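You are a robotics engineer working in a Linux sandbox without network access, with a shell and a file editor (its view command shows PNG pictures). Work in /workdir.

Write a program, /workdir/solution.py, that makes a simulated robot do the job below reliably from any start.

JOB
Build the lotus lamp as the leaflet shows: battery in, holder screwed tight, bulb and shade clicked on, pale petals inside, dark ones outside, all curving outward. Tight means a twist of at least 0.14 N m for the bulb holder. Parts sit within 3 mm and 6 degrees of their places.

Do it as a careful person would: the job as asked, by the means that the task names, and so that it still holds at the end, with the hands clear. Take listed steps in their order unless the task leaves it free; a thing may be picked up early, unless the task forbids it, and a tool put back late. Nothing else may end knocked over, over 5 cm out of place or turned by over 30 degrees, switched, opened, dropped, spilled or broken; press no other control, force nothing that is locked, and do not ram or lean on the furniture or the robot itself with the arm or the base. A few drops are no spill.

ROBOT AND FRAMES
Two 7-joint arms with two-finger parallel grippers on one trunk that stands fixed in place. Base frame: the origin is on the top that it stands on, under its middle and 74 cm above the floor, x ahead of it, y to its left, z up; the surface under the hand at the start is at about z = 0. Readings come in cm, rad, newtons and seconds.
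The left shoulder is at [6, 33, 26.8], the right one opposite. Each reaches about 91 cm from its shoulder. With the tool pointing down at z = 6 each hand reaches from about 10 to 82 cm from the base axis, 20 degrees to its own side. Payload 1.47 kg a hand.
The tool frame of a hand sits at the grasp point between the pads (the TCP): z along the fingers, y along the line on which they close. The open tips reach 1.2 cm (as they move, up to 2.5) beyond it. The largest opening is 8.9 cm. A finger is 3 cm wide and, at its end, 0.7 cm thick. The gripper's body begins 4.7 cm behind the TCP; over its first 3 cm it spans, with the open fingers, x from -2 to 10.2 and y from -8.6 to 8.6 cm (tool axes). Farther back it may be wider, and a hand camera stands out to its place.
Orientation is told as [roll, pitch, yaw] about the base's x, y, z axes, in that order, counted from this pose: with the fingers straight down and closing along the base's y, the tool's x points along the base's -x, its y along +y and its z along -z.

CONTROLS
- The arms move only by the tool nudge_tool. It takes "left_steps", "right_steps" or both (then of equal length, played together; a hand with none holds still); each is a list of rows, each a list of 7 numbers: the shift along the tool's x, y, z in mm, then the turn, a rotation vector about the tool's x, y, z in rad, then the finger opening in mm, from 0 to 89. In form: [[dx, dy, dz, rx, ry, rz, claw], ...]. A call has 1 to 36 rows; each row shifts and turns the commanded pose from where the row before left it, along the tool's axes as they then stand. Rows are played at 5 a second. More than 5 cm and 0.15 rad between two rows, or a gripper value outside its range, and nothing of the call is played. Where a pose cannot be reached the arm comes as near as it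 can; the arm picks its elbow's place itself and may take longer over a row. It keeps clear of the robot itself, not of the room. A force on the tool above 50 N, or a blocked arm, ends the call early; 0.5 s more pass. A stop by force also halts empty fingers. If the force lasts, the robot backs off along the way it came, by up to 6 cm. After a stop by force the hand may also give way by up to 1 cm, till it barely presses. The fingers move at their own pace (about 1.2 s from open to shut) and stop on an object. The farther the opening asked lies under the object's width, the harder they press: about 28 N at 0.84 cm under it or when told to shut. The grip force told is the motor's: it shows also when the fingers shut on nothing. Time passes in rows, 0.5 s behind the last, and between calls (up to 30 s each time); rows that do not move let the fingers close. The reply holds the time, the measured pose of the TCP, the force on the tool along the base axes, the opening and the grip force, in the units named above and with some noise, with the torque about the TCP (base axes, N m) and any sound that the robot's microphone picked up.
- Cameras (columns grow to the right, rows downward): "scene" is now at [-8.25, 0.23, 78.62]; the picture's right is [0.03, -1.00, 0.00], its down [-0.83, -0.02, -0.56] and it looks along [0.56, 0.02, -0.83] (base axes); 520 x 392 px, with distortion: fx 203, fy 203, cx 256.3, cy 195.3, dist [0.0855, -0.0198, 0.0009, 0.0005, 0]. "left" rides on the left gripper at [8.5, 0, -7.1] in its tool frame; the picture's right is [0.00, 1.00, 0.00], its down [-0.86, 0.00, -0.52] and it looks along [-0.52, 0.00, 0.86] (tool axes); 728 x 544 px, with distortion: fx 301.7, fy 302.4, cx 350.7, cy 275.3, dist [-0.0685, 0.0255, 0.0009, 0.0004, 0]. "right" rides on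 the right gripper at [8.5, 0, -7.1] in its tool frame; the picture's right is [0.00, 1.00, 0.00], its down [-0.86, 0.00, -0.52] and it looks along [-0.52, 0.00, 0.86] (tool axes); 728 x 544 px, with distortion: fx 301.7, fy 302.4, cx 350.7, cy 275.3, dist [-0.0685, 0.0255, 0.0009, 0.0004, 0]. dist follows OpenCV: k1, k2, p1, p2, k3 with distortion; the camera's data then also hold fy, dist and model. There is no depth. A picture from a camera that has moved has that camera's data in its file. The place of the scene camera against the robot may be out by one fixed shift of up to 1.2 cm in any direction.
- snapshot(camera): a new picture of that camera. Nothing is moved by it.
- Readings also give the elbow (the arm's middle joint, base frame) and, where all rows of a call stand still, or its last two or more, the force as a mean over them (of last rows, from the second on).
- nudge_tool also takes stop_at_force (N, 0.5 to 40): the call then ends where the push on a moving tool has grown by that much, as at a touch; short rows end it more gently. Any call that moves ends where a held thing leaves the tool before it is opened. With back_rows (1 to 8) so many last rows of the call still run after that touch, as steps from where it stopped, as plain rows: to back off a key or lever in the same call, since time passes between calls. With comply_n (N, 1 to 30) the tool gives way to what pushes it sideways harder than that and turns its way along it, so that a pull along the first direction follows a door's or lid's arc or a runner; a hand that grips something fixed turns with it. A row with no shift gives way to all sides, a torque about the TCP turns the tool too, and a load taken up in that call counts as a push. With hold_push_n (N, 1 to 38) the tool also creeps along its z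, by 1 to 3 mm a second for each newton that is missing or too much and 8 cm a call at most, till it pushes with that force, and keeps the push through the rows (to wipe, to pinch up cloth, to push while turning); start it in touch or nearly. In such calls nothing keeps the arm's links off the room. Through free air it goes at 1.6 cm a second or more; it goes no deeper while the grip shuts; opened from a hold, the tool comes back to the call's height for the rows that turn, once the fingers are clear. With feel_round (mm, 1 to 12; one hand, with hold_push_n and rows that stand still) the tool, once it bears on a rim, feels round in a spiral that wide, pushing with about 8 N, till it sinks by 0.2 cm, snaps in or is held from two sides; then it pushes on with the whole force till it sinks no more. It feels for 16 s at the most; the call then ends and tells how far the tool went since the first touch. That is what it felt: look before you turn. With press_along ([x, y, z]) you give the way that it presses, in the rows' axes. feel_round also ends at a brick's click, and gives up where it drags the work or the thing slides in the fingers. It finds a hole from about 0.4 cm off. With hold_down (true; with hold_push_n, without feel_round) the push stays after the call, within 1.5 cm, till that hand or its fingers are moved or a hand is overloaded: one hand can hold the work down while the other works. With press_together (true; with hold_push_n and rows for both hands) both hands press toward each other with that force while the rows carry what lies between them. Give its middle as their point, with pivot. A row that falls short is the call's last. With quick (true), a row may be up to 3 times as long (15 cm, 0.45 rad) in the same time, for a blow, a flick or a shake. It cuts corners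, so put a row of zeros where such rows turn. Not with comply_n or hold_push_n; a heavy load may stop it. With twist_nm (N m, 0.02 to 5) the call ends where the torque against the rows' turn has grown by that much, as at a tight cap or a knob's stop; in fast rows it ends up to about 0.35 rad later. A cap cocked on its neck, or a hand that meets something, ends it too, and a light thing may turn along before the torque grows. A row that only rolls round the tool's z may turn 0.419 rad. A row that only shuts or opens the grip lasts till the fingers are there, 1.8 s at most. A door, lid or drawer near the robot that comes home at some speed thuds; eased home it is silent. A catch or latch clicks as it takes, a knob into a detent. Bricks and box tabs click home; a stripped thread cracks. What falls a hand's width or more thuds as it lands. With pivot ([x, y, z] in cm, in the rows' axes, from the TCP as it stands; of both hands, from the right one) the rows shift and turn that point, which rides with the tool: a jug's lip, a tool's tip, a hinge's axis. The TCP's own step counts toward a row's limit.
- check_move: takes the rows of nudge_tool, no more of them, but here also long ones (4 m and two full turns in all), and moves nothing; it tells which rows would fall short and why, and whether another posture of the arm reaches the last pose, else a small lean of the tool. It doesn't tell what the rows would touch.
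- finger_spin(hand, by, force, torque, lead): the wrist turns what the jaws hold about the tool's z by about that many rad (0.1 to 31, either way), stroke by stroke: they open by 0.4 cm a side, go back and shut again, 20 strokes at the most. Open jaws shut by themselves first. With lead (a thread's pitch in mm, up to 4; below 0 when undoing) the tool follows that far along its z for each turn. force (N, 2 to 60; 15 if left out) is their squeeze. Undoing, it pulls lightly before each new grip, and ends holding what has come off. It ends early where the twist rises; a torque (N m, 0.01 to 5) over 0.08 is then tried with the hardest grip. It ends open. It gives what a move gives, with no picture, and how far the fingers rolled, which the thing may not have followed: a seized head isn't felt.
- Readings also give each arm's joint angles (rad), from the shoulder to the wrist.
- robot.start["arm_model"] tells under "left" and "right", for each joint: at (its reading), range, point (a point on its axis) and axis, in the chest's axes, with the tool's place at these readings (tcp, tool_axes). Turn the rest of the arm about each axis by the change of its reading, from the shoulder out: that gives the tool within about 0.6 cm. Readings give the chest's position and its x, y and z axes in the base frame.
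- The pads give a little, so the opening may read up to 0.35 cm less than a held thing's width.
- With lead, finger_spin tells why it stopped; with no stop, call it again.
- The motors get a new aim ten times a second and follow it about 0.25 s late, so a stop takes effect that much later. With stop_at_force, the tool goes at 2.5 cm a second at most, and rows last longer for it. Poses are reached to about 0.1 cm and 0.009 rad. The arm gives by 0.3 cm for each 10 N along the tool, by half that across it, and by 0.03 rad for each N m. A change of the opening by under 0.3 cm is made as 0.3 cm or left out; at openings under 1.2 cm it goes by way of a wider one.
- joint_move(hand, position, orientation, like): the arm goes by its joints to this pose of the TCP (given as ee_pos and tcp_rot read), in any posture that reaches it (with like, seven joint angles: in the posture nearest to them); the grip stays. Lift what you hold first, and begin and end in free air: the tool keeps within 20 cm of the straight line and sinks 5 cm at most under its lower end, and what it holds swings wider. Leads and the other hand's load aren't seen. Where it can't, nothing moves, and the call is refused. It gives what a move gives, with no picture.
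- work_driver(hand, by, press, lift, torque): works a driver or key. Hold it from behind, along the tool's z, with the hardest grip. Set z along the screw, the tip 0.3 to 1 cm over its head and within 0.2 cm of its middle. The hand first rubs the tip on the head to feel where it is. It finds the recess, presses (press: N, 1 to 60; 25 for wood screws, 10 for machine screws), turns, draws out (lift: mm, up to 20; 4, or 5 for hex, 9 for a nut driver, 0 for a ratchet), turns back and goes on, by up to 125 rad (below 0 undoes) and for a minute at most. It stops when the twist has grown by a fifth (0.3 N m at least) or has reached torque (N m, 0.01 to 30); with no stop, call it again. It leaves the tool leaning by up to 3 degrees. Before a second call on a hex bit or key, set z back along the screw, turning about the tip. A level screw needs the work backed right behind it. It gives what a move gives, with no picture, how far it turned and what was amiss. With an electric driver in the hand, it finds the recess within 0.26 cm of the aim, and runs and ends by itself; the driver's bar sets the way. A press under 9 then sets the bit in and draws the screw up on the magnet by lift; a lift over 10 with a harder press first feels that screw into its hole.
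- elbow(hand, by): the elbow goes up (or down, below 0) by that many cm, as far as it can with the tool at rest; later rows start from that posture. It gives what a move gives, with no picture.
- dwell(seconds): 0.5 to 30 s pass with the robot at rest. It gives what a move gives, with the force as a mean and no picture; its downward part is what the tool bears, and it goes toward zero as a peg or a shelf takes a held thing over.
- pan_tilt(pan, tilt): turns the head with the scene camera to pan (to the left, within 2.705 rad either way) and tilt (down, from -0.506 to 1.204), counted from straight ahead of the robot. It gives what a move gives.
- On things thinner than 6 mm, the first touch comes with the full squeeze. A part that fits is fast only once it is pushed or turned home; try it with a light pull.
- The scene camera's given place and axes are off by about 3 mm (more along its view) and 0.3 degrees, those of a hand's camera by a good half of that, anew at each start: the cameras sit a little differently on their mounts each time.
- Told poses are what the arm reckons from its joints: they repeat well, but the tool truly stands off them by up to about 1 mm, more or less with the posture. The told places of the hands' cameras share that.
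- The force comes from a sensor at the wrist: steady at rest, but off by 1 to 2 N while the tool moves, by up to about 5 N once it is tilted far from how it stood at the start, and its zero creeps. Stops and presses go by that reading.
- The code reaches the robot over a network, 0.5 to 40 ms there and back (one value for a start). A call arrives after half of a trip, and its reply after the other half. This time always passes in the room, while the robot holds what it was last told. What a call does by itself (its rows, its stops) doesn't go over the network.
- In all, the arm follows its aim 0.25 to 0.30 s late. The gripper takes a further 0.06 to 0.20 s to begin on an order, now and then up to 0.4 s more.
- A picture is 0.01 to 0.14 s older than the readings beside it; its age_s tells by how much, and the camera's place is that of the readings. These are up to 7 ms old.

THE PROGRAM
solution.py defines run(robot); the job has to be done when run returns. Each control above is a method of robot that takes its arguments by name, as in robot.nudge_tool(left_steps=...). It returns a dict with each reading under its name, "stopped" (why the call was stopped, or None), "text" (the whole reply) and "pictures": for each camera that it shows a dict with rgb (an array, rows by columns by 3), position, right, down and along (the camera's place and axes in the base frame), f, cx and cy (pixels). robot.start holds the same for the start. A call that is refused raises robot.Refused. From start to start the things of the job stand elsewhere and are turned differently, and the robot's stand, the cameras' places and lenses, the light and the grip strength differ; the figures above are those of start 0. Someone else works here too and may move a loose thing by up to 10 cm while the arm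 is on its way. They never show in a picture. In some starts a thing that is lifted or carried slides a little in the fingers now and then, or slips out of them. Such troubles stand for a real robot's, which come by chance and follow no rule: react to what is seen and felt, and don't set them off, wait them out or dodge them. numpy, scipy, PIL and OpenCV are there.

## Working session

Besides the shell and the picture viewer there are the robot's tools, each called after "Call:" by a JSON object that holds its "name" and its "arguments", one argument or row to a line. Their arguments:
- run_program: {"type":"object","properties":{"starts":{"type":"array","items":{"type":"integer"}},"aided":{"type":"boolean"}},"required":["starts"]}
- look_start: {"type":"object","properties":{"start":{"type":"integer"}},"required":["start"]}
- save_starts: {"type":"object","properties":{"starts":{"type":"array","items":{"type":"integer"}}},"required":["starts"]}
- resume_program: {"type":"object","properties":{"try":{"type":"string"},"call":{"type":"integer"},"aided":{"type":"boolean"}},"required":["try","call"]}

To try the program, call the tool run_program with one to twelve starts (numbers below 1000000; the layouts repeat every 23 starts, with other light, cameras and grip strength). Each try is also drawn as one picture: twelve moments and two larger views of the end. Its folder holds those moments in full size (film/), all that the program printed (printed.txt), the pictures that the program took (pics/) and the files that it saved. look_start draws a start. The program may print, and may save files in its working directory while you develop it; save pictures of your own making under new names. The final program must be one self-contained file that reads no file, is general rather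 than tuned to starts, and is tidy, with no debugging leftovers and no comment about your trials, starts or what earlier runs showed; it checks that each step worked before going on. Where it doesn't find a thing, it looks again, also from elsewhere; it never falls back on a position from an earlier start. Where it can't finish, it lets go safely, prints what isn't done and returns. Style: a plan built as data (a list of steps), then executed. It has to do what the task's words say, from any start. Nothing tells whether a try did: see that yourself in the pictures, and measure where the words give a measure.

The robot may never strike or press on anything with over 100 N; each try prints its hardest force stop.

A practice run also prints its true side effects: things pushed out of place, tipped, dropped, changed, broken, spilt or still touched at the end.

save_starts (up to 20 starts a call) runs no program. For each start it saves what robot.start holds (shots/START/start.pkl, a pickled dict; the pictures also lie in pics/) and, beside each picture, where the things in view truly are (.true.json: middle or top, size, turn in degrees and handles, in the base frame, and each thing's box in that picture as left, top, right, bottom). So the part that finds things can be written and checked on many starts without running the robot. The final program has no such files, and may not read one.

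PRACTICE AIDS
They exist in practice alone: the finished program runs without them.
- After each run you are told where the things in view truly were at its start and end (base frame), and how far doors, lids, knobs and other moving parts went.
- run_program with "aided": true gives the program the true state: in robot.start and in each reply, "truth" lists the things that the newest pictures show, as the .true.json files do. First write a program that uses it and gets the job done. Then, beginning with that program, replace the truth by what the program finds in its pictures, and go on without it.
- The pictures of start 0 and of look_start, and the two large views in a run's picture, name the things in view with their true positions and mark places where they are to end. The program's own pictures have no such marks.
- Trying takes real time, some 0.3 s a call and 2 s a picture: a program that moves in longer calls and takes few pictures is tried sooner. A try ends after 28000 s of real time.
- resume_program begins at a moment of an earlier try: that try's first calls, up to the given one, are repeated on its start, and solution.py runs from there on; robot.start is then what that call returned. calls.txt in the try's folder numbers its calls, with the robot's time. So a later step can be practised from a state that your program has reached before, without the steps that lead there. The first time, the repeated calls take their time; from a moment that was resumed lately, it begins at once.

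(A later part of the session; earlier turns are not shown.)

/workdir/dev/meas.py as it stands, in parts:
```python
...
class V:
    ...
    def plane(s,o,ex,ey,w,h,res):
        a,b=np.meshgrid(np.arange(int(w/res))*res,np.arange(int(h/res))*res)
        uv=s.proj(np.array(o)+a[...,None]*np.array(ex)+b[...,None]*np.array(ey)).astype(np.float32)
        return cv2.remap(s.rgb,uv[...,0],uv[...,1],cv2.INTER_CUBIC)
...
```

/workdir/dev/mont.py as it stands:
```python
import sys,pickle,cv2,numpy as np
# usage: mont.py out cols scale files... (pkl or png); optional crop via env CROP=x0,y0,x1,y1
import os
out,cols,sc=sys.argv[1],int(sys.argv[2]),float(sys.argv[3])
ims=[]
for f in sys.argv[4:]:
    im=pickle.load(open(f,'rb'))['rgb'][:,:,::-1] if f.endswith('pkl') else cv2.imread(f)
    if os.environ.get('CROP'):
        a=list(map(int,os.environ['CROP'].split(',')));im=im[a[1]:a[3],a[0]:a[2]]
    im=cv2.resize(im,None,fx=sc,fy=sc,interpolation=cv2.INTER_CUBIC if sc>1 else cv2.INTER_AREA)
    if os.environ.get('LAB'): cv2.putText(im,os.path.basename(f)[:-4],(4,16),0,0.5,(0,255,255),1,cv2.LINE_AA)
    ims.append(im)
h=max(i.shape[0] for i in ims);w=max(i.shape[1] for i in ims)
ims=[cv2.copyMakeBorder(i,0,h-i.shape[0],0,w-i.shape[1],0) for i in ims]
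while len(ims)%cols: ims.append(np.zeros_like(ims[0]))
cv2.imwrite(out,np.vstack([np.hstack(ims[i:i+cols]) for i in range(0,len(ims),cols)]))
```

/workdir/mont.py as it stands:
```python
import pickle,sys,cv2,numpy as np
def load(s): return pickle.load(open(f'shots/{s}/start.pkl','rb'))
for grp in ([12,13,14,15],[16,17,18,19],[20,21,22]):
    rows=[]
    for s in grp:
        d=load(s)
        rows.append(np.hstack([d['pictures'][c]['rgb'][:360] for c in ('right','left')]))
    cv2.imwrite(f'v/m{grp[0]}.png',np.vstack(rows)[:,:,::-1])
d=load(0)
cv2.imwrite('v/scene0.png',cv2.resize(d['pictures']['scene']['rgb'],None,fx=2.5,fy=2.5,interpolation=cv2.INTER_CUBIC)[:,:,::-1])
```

View /workdir/start0/pics/000_scene.png

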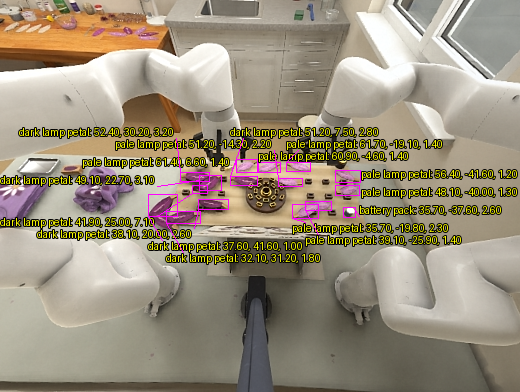

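```bash
cd /workdir && ls runs/*/ | head -150 | tr '\n' ' ' && LAB=1 python dev/mont.py v/a.png 3 0.7 runs/006_start2/s{0,1,2,3,4,5}.pkl && LAB=1 python dev/mont.py v/b.png 3 0.7 runs/010_start0/{pre,at,held,w0,w2,s2.5}.pkl
```

```text
runs/002_start1/: pics  runs/004_start0/: base0.pkl base1.pkl calls.txt film film.png leaf0.pkl leaf1.pkl leaf2.pkl pics printed.txt solution.py  runs/005_start0/: base0.pkl base1.pkl base2.pkl base3.pkl base4.pkl bat0.pkl bat1.pkl bulb0.pkl bulb1.pkl calls.txt film film.png hold0.pkl hold1.pkl leaf0.pkl leaf1.pkl leaf2.pkl leaf3.pkl pale0.pkl pale1.pkl pale2.pkl pics printed.txt shade0.pkl shade1.pkl solution.py stand0.pkl stand1.pkl stand2.pkl  runs/006_start10/: calls.txt film film.png pics printed.txt s0.pkl s1.pkl s10.pkl s11.pkl s2.pkl s3.pkl s4.pkl s5.pkl s6.pkl s7.pkl s8.pkl s9.pkl solution.py  runs/006_start19/: calls.txt film film.png pics printed.txt s0.pkl s1.pkl s10.pkl s11.pkl s2.pkl s3.pkl s4.pkl s5.pkl s6.pkl s7.pkl s8.pkl s9.pkl solution.py  runs/006_start2/: calls.txt film film.png pics printed.txt s0.pkl s1.pkl s10.pkl s11.pkl s2.pkl s3.pkl s4.pkl s5.pkl s6.pkl s7.pkl s8.pkl s9.pkl solution.py  runs/006_start3/: calls.txt film film.png pics printed.txt s0.pkl s1.pkl s10.pkl s11.pkl s2.pkl s3.pkl s4.pkl s5.pkl s6.pkl s7.pkl s8.pkl s9.pkl solution.py  runs/007_start3/: calls.txt film film.png pics printed.txt solution.py  runs/008_start0/: calls.txt d0.pkl d1.pkl d2.pkl d3.pkl d4.pkl dgrip.pkl dlift.pkl dpre.pkl film film.png grip.pkl lift.pkl log.txt 
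```

View /workdir/v/a.png

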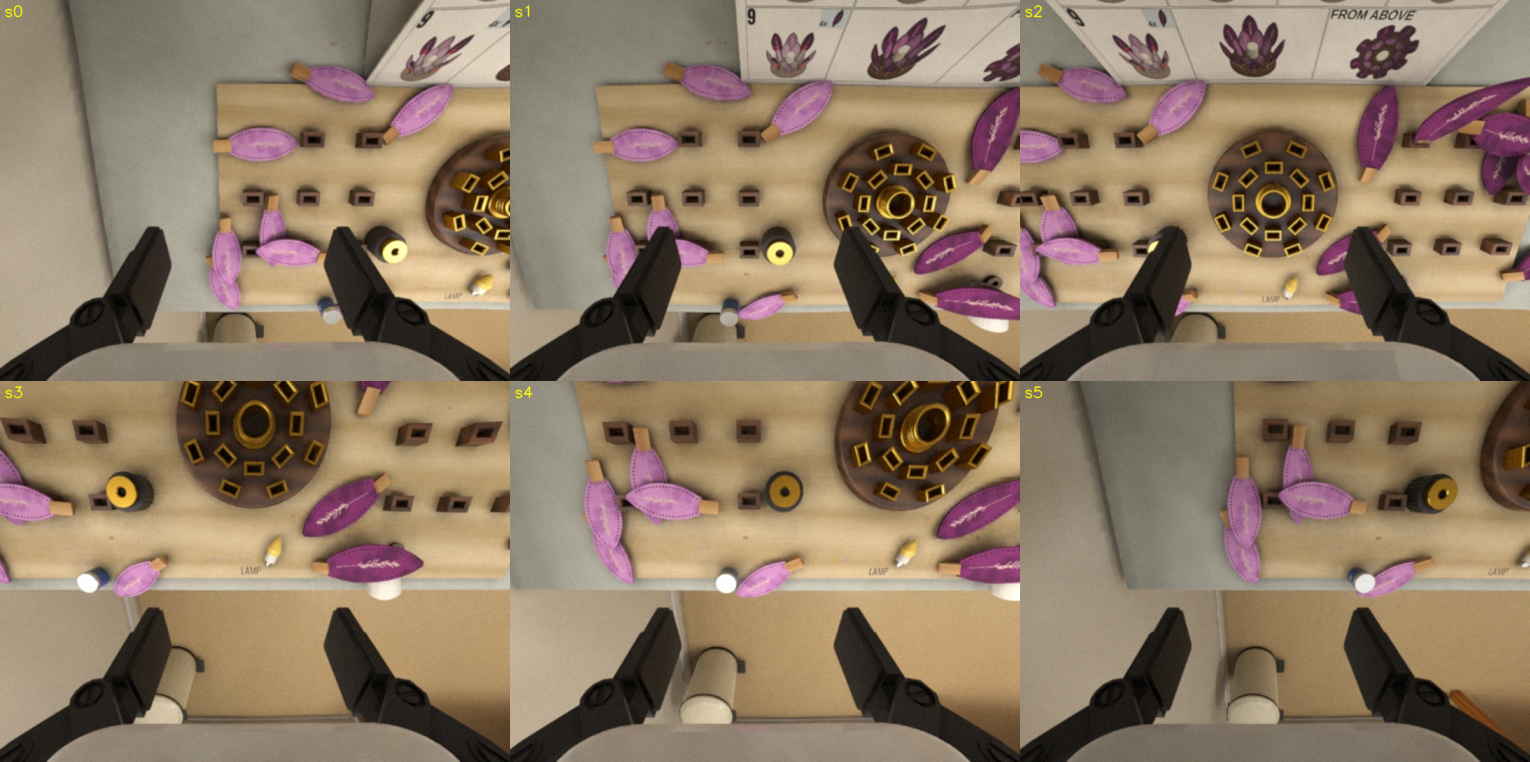

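View /workdir/v/b.png

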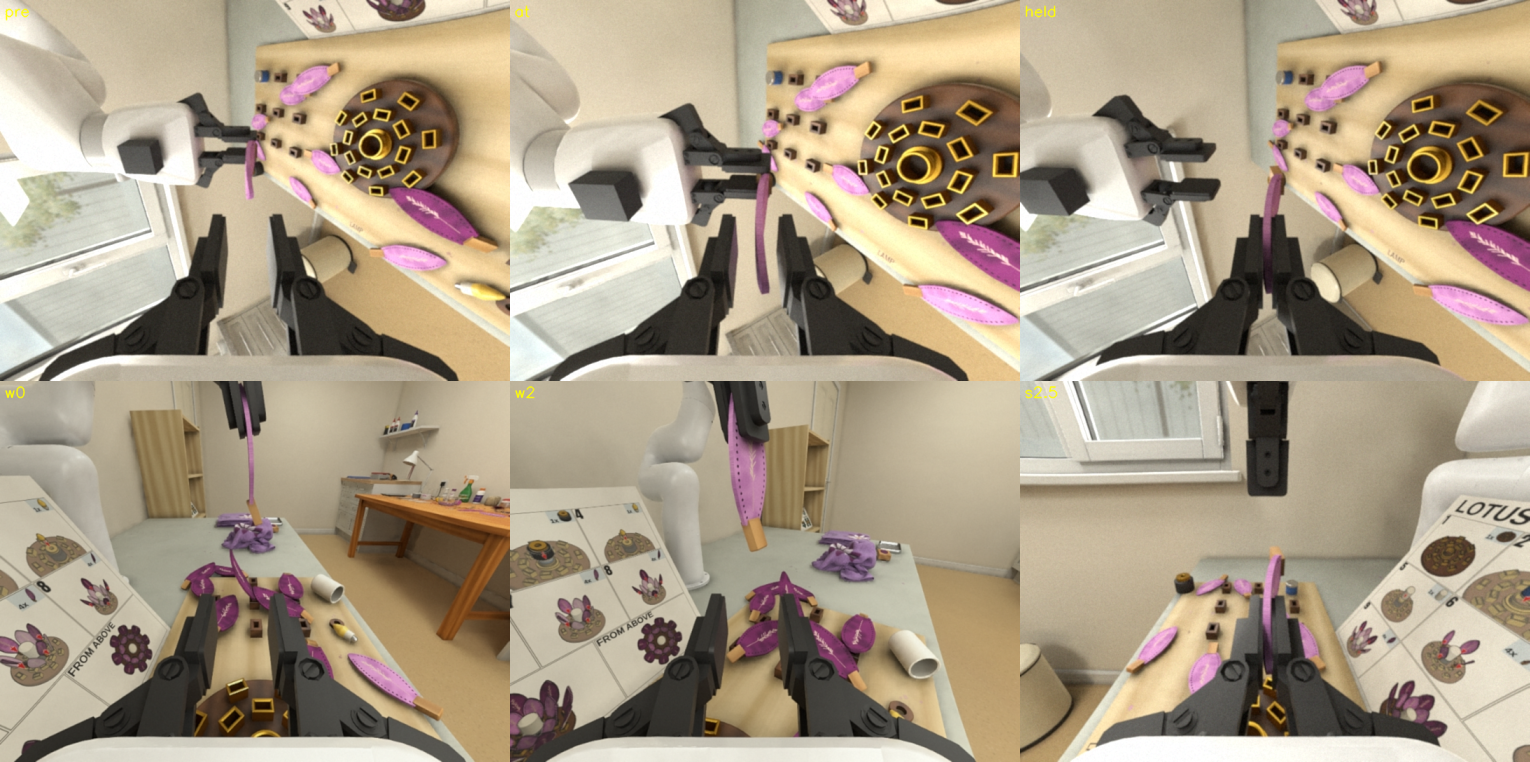

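```bash
cd /workdir && CROP=200,100,500,340 LAB=1 python dev/mont.py v/a.png 4 1.3 runs/005_start0/{bat0,bat1,hold0,hold1,bulb0,bulb1,shade0,shade1,stand0,stand1,base2,base4}.pkl && LAB=1 CROP=0,0,728,400 python dev/mont.py v/b.png 2 1.0 runs/005_start0/leaf{0,1,2,3}.pkl; cat runs/005_start0/solution.py | tail -30
```

```text
    R = rpy(roll, pitch, yaw)
    c = np.array(target) - dist * (R @ CAM_R[:, 2])
    return c - R @ CAM_P, R
def run(robot):
    x = X(robot)
    x.go('right', ([42,-35,32], rpy(0,0,0)))
    for i,(tg,d,p) in enumerate([([18,-6,17],14,1.3),([18,8,17],14,1.3),([21.5,-8,11],14,1.3),([21.5,8,11],14,1.3)]):
        x.go('left', look(tg,d,p)); x.snap('left',f'leaf{i}')
    x.go('left', ([40,0,30],rpy(0,0.5,0)))
    # base from several sides
    for i,(d,p,yw) in enumerate([(15,0.54,0),(17,-0.3,1.57),(20,-0.6,1.57),(17,-0.3,3.14),(20,-0.65,3.14)]):
        x.go('left', look([47,0,4],d,p,yw)); x.snap('left',f'base{i}')
    x.go('left', ([50,25,32],rpy(0,0,3.14)))
    # standing petal
    for i,(d,p,yw) in enumerate([(20,-0.65,3.14),(20,-0.65,2.3),(20,-0.65,1.57)]):
        x.go('left', look([42,25,8],d,p,yw)); x.snap('left',f'stand{i}')
    x.go('left', ([50,25,32],rpy(0,0,0)))
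    for i,(d,p,yw) in enumerate([(14,0.54,0),(14,0.0,0)]):
        x.go('left', look([59.5,12,2],d,p,yw)); x.snap('left',f'bulb{i}')
    for i,(d,p,yw) in enumerate([(16,0.54,0),(16,0.0,0)]):
        x.go('left', look([62,25,3],d,p,yw)); x.snap('left',f'shade{i}')
    x.go('left', ([50,25,32],rpy(0,0,0)))
    for i,(d,p,yw) in enumerate([(14,0.54,0),(15,-0.4,0)]):
        x.go('right', look([35.7,-37.6,3],d,p,yw)); x.snap('right',f'bat{i}')
    x.go('right', ([50,-35,25], rpy(0,0,0)))
    for i,(d,p,yw) in enumerate([(16,0.54,0),(16,-0.4,0)]):
        x.go('right', look([62,-35,3],d,p,yw)); x.snap('right',f'hold{i}')
    x.go('right', ([55,-25,25], rpy(0,0,0)))
    for i,(d,p,yw) in enumerate([(14,0.54,0),(15,-0.3,0),(19,-0.65,0)]):
        x.go('right', look([61.7,-19.1,1.5],d,p,yw)); x.snap('right',f'pale{i}')
```

View /workdir/v/a.png

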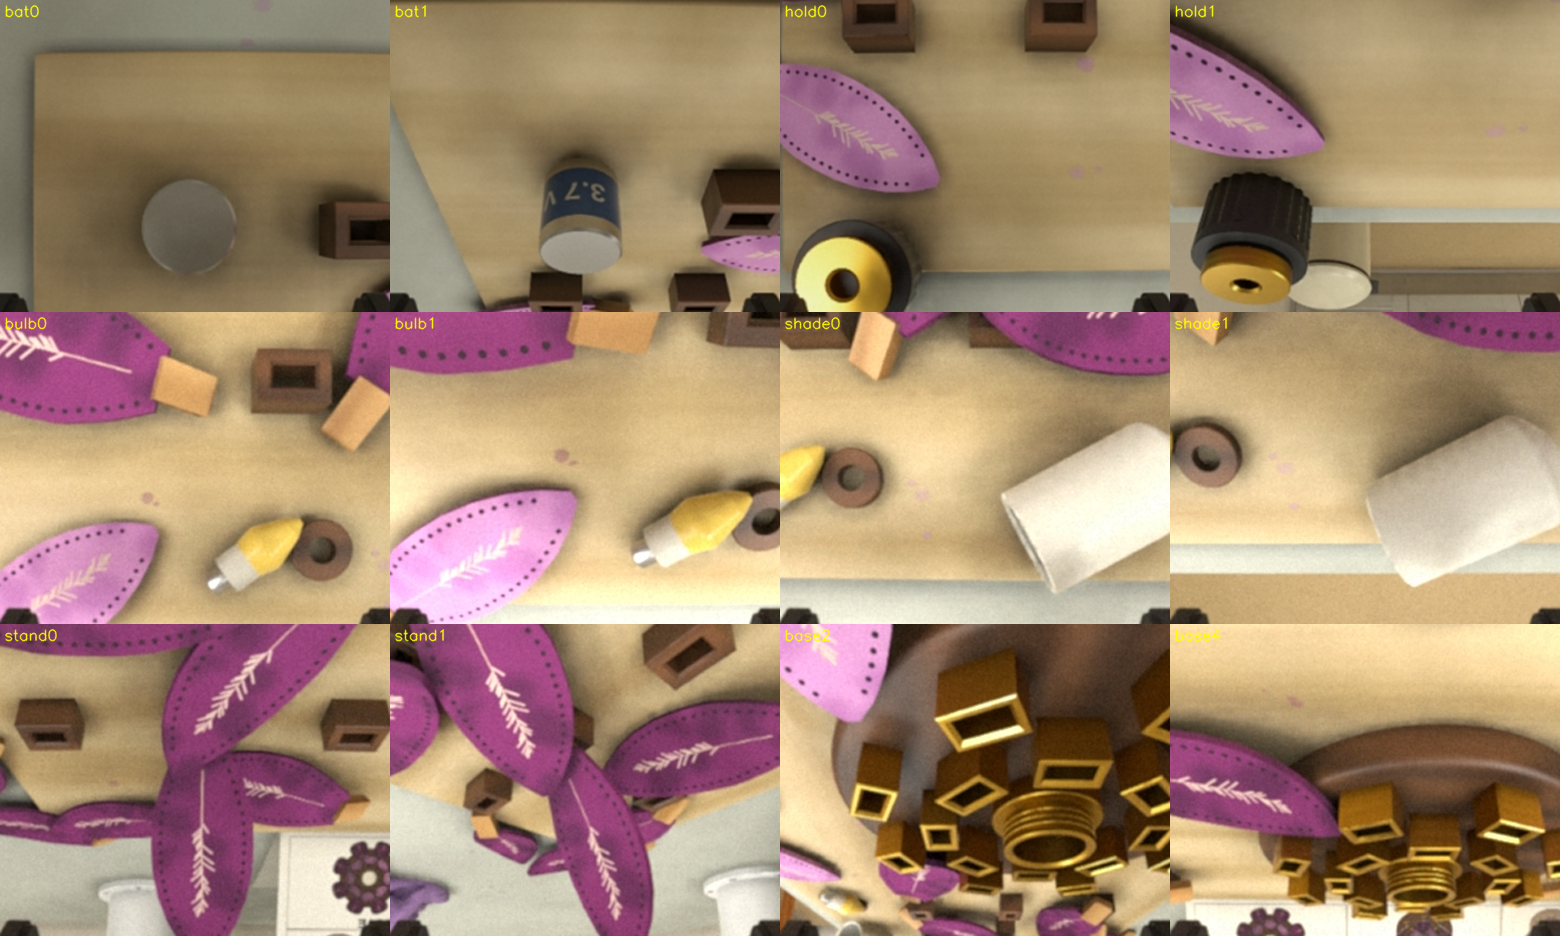

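View /workdir/v/b.png

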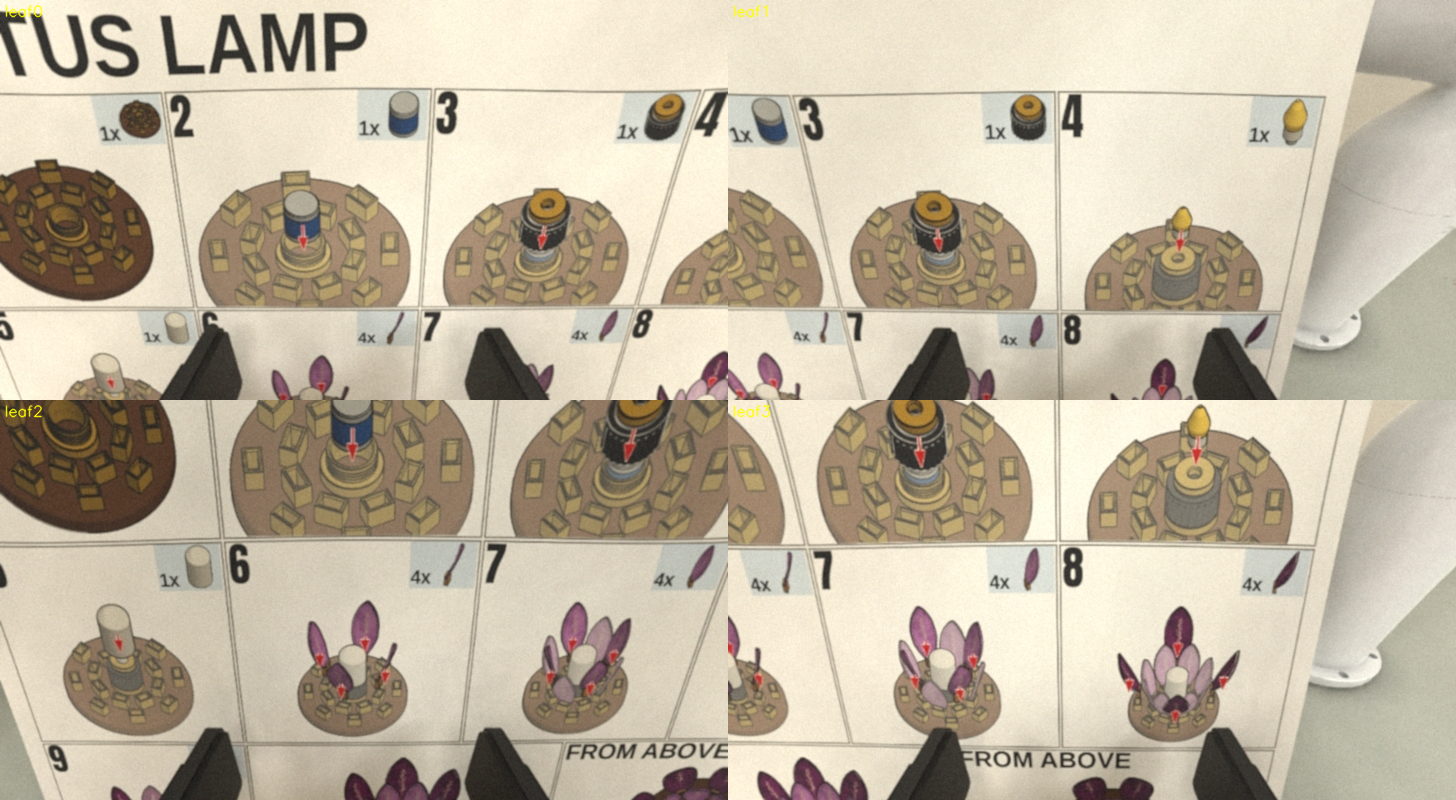

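```bash
cd /workdir && CROP=180,0,520,330 LAB=1 python dev/mont.py v/a.png 4 1.1 runs/010_start0/{s8.9,s5.5,s2.5,s0.4,g8.9,g5.5,g2.5,g0.4}.pkl; tail -22 runs/010_start0/log.txt | cut -c1-200
```

```text
the right arm finds no way to [49.  8. 20.]
#86 t143.4 nudge L [41.98, 20.02, 31.98] [-0.204, 0.0, 1.566] F[-0.5, 0.0, -0.1] w0.47 g7.2  
#87 t147.5 joint R [42.0, -11.99, 30.0] [-0.003, -0.002, -3.136] F[-0.1, 0.4, 0.3] w2.96 g0.0 q[ 0.5 -0.2 -0.   2.1  0.   1.3  0.5]  
#88 t151.3 joint L [41.93, 0.26, 21.54] [3.109, 1.491, -1.602] F[-1.8, -0.7, -0.9] w0.47 g6.7 q[ 0.5  0.2 -0.3  2.5  1.8  1.6 -2.7]  
#89 t152.8 nudge R [42.0, -11.97, 29.99] [-0.004, -0.003, -3.14] F[-0.3, 0.4, 0.2] w8.89 g0.1  
#90 snap left
#91 t154.3 nudge R [42.0, -11.97, 29.98] [-0.004, -0.003, -3.14] F[-0.4, 0.2, -0.1] w5.5 g0.0  
#92 snap left
#93 t155.7 nudge R [42.0, -11.97, 29.98] [-0.004, -0.003, -3.14] F[-0.1, 0.2, 0.0] w2.5 g0.1  
#94 snap left
#95 t156.9 nudge R [42.0, -11.97, 29.97] [-0.004, -0.003, -3.14] F[-0.3, 0.1, -0.1] w0.39 g0.1  
#96 snap left
#97 t159.5 joint R [41.99, -11.98, 29.98] [0.0, -0.002, 1.574] F[0.0, 0.0, -0.1] w0.39 g0.1 q[ 0.5 -0.2  0.   2.1  0.   1.3  2.1]  
#98 t163.8 joint R [42.0, -14.01, 29.95] [0.002, 0.002, -1.568] F[-0.1, 0.2, -0.3] w0.39 g0.1 q[ 0.5 -0.2 -0.1  2.1 -0.   1.3 -1.1]  
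#99 t165.8 nudge R [42.0, -14.03, 29.94] [0.002, 0.002, -1.569] F[-0.1, 0.5, -0.1] w8.89 g0.1  
#100 snap left
#101 t167.3 nudge R [42.0, -14.03, 29.93] [0.002, 0.002, -1.569] F[-0.2, 0.3, -0.3] w5.5 g0.1  
#102 snap left
#103 t168.7 nudge R [42.0, -14.03, 29.93] [0.002, 0.002, -1.569] F[-0.2, 0.3, 0.0] w2.5 g0.2  
#104 snap left
#105 t170.1 nudge R [42.01, -14.02, 30.03] [0.002, 0.002, -1.569] F[-0.3, 0.0, 0.2] w0.39 g0.1  
#106 snap left
```

View /workdir/v/a.png

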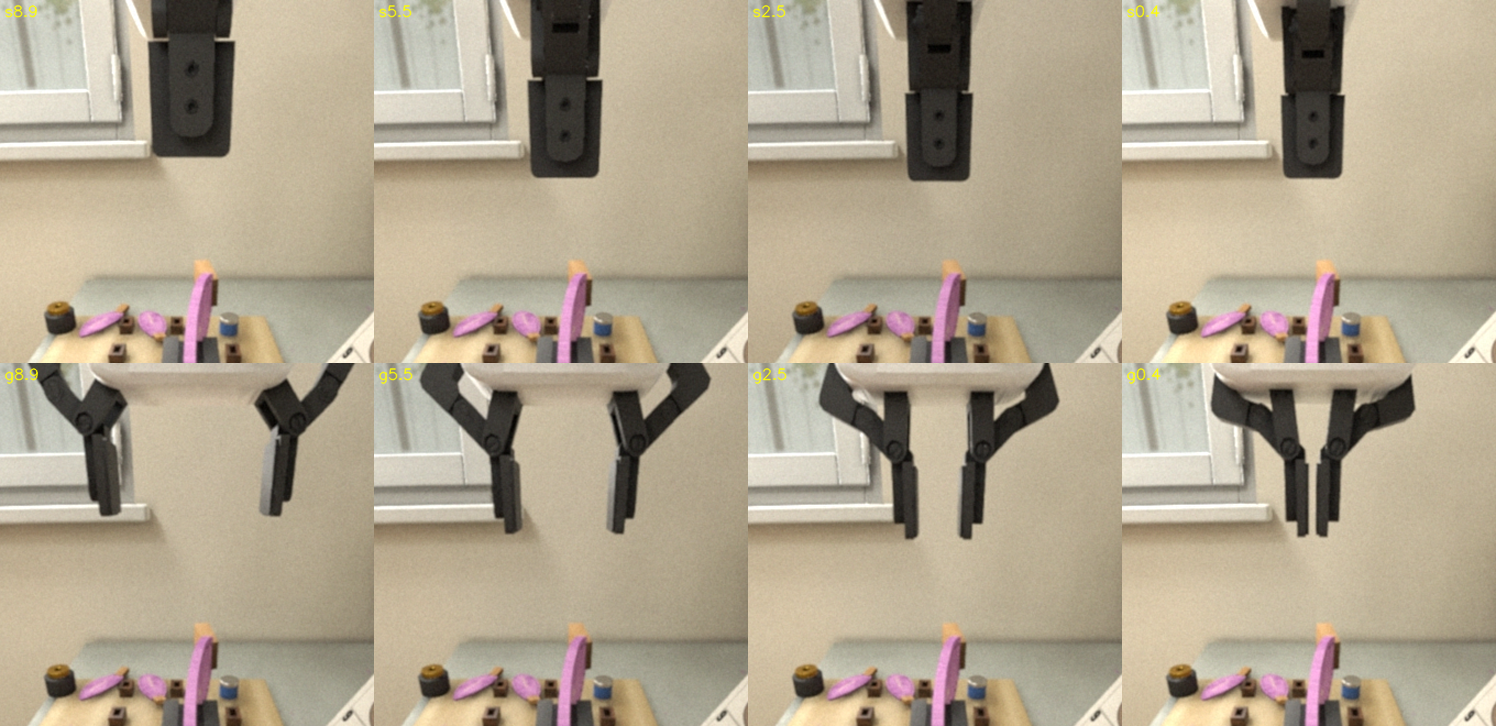

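```bash
cd /workdir/dev && cat > m_fing.py <<'E'
from meas import *
R='/workdir/runs/010_start0/'
ims=[]
for n,ax in (('g8.9',1),('g2.5',1),('s2.5',0)):
    v=V(R+n+'.pkl');T=pickle.load(open(R+n+'.pk','rb'));e=T[:3,ax];z=T[:3,2]
    w=20 if ax else 8
    im=v.plane(T[:3,3]-w/2*e-8*z,e,z,w,11.5,1/30)[:,:,::-1].copy();im=(255*(im/255.)**0.6).astype(np.uint8)
    for k in range(w+1): cv2.line(im,(k*30,0),(k*30,345),(0,200,0) if k!=w/2 else (0,0,255),1)
    for k in range(12): cv2.line(im,(0,k*30),(w*30,k*30),(0,200,0) if k!=8 else (0,0,255),1)
    ims.append(im)
cv2.imwrite('../v/a.png',np.hstack(ims))
E
python m_fing.py
```

```text
(no output)
```

View /workdir/v/a.png

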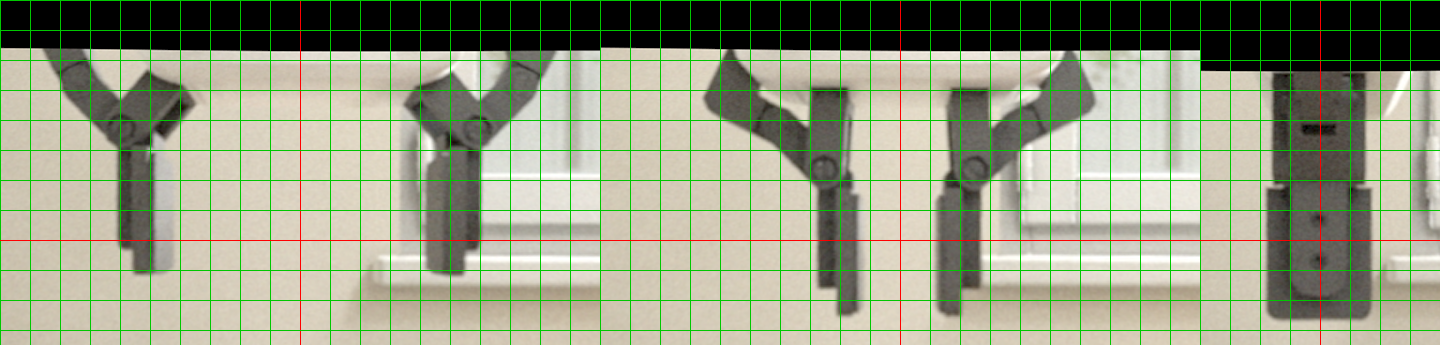

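```bash
cd /workdir
cd dev && cat > c1.py <<'E'
import pickle,numpy as np,cv2
np.set_printoptions(precision=2,suppress=True,linewidth=200)
ims=[]
for s in range(23):
    d=pickle.load(open(f'../shots/{s}/start.pkl','rb'))
    o=[]
    for c in('left','right'):
        p=d['pictures'][c];im=p['rgb'].astype(np.float32)
        l=np.log(cv2.GaussianBlur(im,(0,0),1)+8);a=l[...,0]+l[...,2]-2*l[...,1];b=l[...,0]-l[...,2]
        body=(slice(520,540),slice(280,420))
        m=(b[:330]>0.3)&(abs(a[:330]+.15)<.3)&(im[:330,:,0]>110)
        noise=np.median(abs(im-cv2.GaussianBlur(im,(0,0),1))[body])
        o.append(f"{c[0]} body {np.median(im[body],(0,1)).astype(int)} a{np.median(a[body]):.2f} b{np.median(b[body]):.2f} board {np.median(im[:330][m],0).astype(int)} a{np.median(a[:330][m]):.2f} b{np.median(b[:330][m]):.2f} n{noise:.1f} f{p['f']:.0f} k{p['dist'][0]:.2f}")
        if c=='left':ims.append(cv2.resize(p['rgb'][:330,:,::-1],None,fx=.5,fy=.5,interpolation=cv2.INTER_AREA))
    print(s,*o)
ims.append(ims[0]*0)
cv2.imwrite('../v/a.png',np.vstack([np.hstack(ims[i:i+4]) for i in range(0,24,4)]))
E
python c1.py
```

```text
0 l body [184 175 157] a-0.06 b0.15 board [211 184 137] a-0.14 b0.40 n1.3 f302 k-0.07 r body [141 134 115] a-0.09 b0.20 board [172 150 108] a-0.17 b0.43 n0.6 f302 k-0.07
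1 l body [170 155 137] a-0.03 b0.20 board [189 157 114] a-0.10 b0.45 n0.7 f302 k-0.07 r body [143 140 127] a-0.07 b0.11 board [189 170 128] a-0.15 b0.36 n0.5 f302 k-0.07
2 l body [162 156 145] a-0.04 b0.11 board [179 155 117] a-0.13 b0.39 n0.4 f302 k-0.07 r body [139 130 115] a-0.05 b0.18 board [182 156 114] a-0.13 b0.43 n1.1 f302 k-0.07
3 l body [202 188 167] a-0.04 b0.18 board [225 191 140] a-0.14 b0.43 n0.4 f302 k-0.07 r body [139 134 116] a-0.10 b0.17 board [176 154 113] a-0.16 b0.40 n0.7 f302 k-0.07
4 l body [153 146 134] a-0.04 b0.13 board [168 145 110] a-0.12 b0.38 n0.5 f302 k-0.07 r body [171 154 134] a-0.03 b0.23 board [199 164 120] a-0.10 b0.46 n1.0 f302 k-0.07
5 l body [171 166 156] a-0.03 b0.09 board [191 168 130] a-0.12 b0.35 n0.9 f302 k-0.07 r body [134 127 112] a-0.07 b0.17 board [178 155 116] a-0.13 b0.39 n1.1 f302 k-0.07
6 l body [176 162 144] a-0.04 b0.18 board [207 175 129] a-0.12 b0.43 n0.5 f302 k-0.07 r body [142 131 113] a-0.06 b0.22 board [181 152 110] a-0.13 b0.46 n1.2 f302 k-0.07
7 l body [196 178 159] a-0.01 b0.20 board [207 171 127] a-0.09 b0.45 n0.9 f302 k-0.07 r body [123 117 106] a-0.05 b0.13 board [158 138 105] a-0.12 b0.37 n1.2 f302 k-0.07
8 l body [147 143 129] a-0.06 b0.12 board [158 140 104] a-0.15 b0.38 n0.9 f302 k-0.07 r body [123 112  96] a-0.06 b0.23 board [152 131  97] a-0.14 b0.41 n0.4 f302 k-0.07
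9 l body [167 163 149] a-0.06 b0.11 board [181 161 121] a-0.15 b0.37 n1.0 f302 k-0.07 r body [151 145 132] a-0.04 b0.12 board [188 162 121] a-0.13 b0.41 n1.2 f302 k-0.07
10 l body [193 184 166] a-0.05 b0.15 board [224 194 144] a-0.15 b0.41 n0.6 f302 k-0.07 r body [137 134 122] a-0.07 b0.11 board [181 162 121] a-0.15 b0.37 n0.8 f302 k-0.07
11 l body [160 155 139] a-0.08 b0.14 board [185 163 121] a-0.16 b0.39 n1.0 f302 k-0.07 r body [147 141 127] a-0.06 b0.13 board [180 158 119] a-0.13 b0.37 n0.5 f302 k-0.07
12 l body [176 166 148] a-0.06 b0.17 board [198 170 125] a-0.14 b0.42 n0.9 f302 k-0.07 r body [129 117  99] a-0.07 b0.24 board [174 144 103] a-0.13 b0.48 n0.8 f302 k-0.07
13 l body [164 155 139] a-0.05 b0.16 board [196 169 124] a-0.14 b0.41 n0.9 f302 k-0.07 r body [150 139 127] a-0.01 b0.16 board [178 151 115] a-0.10 b0.40 n0.5 f302 k-0.07
14 l body [177 168 153] a-0.04 b0.14 board [213 184 136] a-0.14 b0.41 n1.1 f302 k-0.07 r body [134 130 116] a-0.08 b0.13 board [183 163 123] a-0.15 b0.36 n1.2 f302 k-0.07
15 l body [172 165 146] a-0.07 b0.16 board [207 180 129] a-0.17 b0.43 n1.0 f302 k-0.07 r body [168 146 121] a-0.04 b0.30 board [191 157 113] a-0.12 b0.49 n0.6 f302 k-0.07
16 l body [144 134 120] a-0.04 b0.17 board [165 139 102] a-0.12 b0.43 n0.6 f302 k-0.07 r body [122 112  96] a-0.06 b0.22 board [162 136  98] a-0.14 b0.45 n0.6 f302 k-0.07
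17 l body [152 144 130] a-0.04 b0.15 board [181 156 116] a-0.13 b0.41 n0.4 f302 k-0.07 r body [143 139 124] a-0.09 b0.14 board [164 145 107] a-0.16 b0.39 n0.5 f302 k-0.07
18 l body [164 157 144] a-0.04 b0.11 board [184 162 123] a-0.13 b0.37 n0.4 f302 k-0.07 r body [158 151 137] a-0.05 b0.14 board [197 170 128] a-0.12 b0.39 n0.4 f302 k-0.07
19 l body [162 148 132] a-0.02 b0.20 board [192 159 117] a-0.10 b0.45 n0.4 f302 k-0.07 r body [146 135 119] a-0.04 b0.19 board [181 153 114] a-0.11 b0.42 n1.3 f302 k-0.07
20 l body [164 149 129] a-0.04 b0.23 board [188 156 112] a-0.12 b0.47 n1.2 f302 k-0.07 r body [142 132 116] a-0.06 b0.19 board [181 153 112] a-0.13 b0.42 n1.0 f302 k-0.07
21 l body [170 160 146] a-0.03 b0.15 board [192 164 123] a-0.11 b0.40 n1.0 f302 k-0.07 r body [138 127 114] a-0.03 b0.18 board [176 148 109] a-0.12 b0.42 n0.8 f302 k-0.07
22 l body [153 149 134] a-0.08 b0.12 board [178 157 115] a-0.16 b0.38 n0.4 f302 k-0.07 r body [131 122 107] a-0.06 b0.19 board [169 145 106] a-0.14 b0.43 n0.9 f302 k-0.07
```

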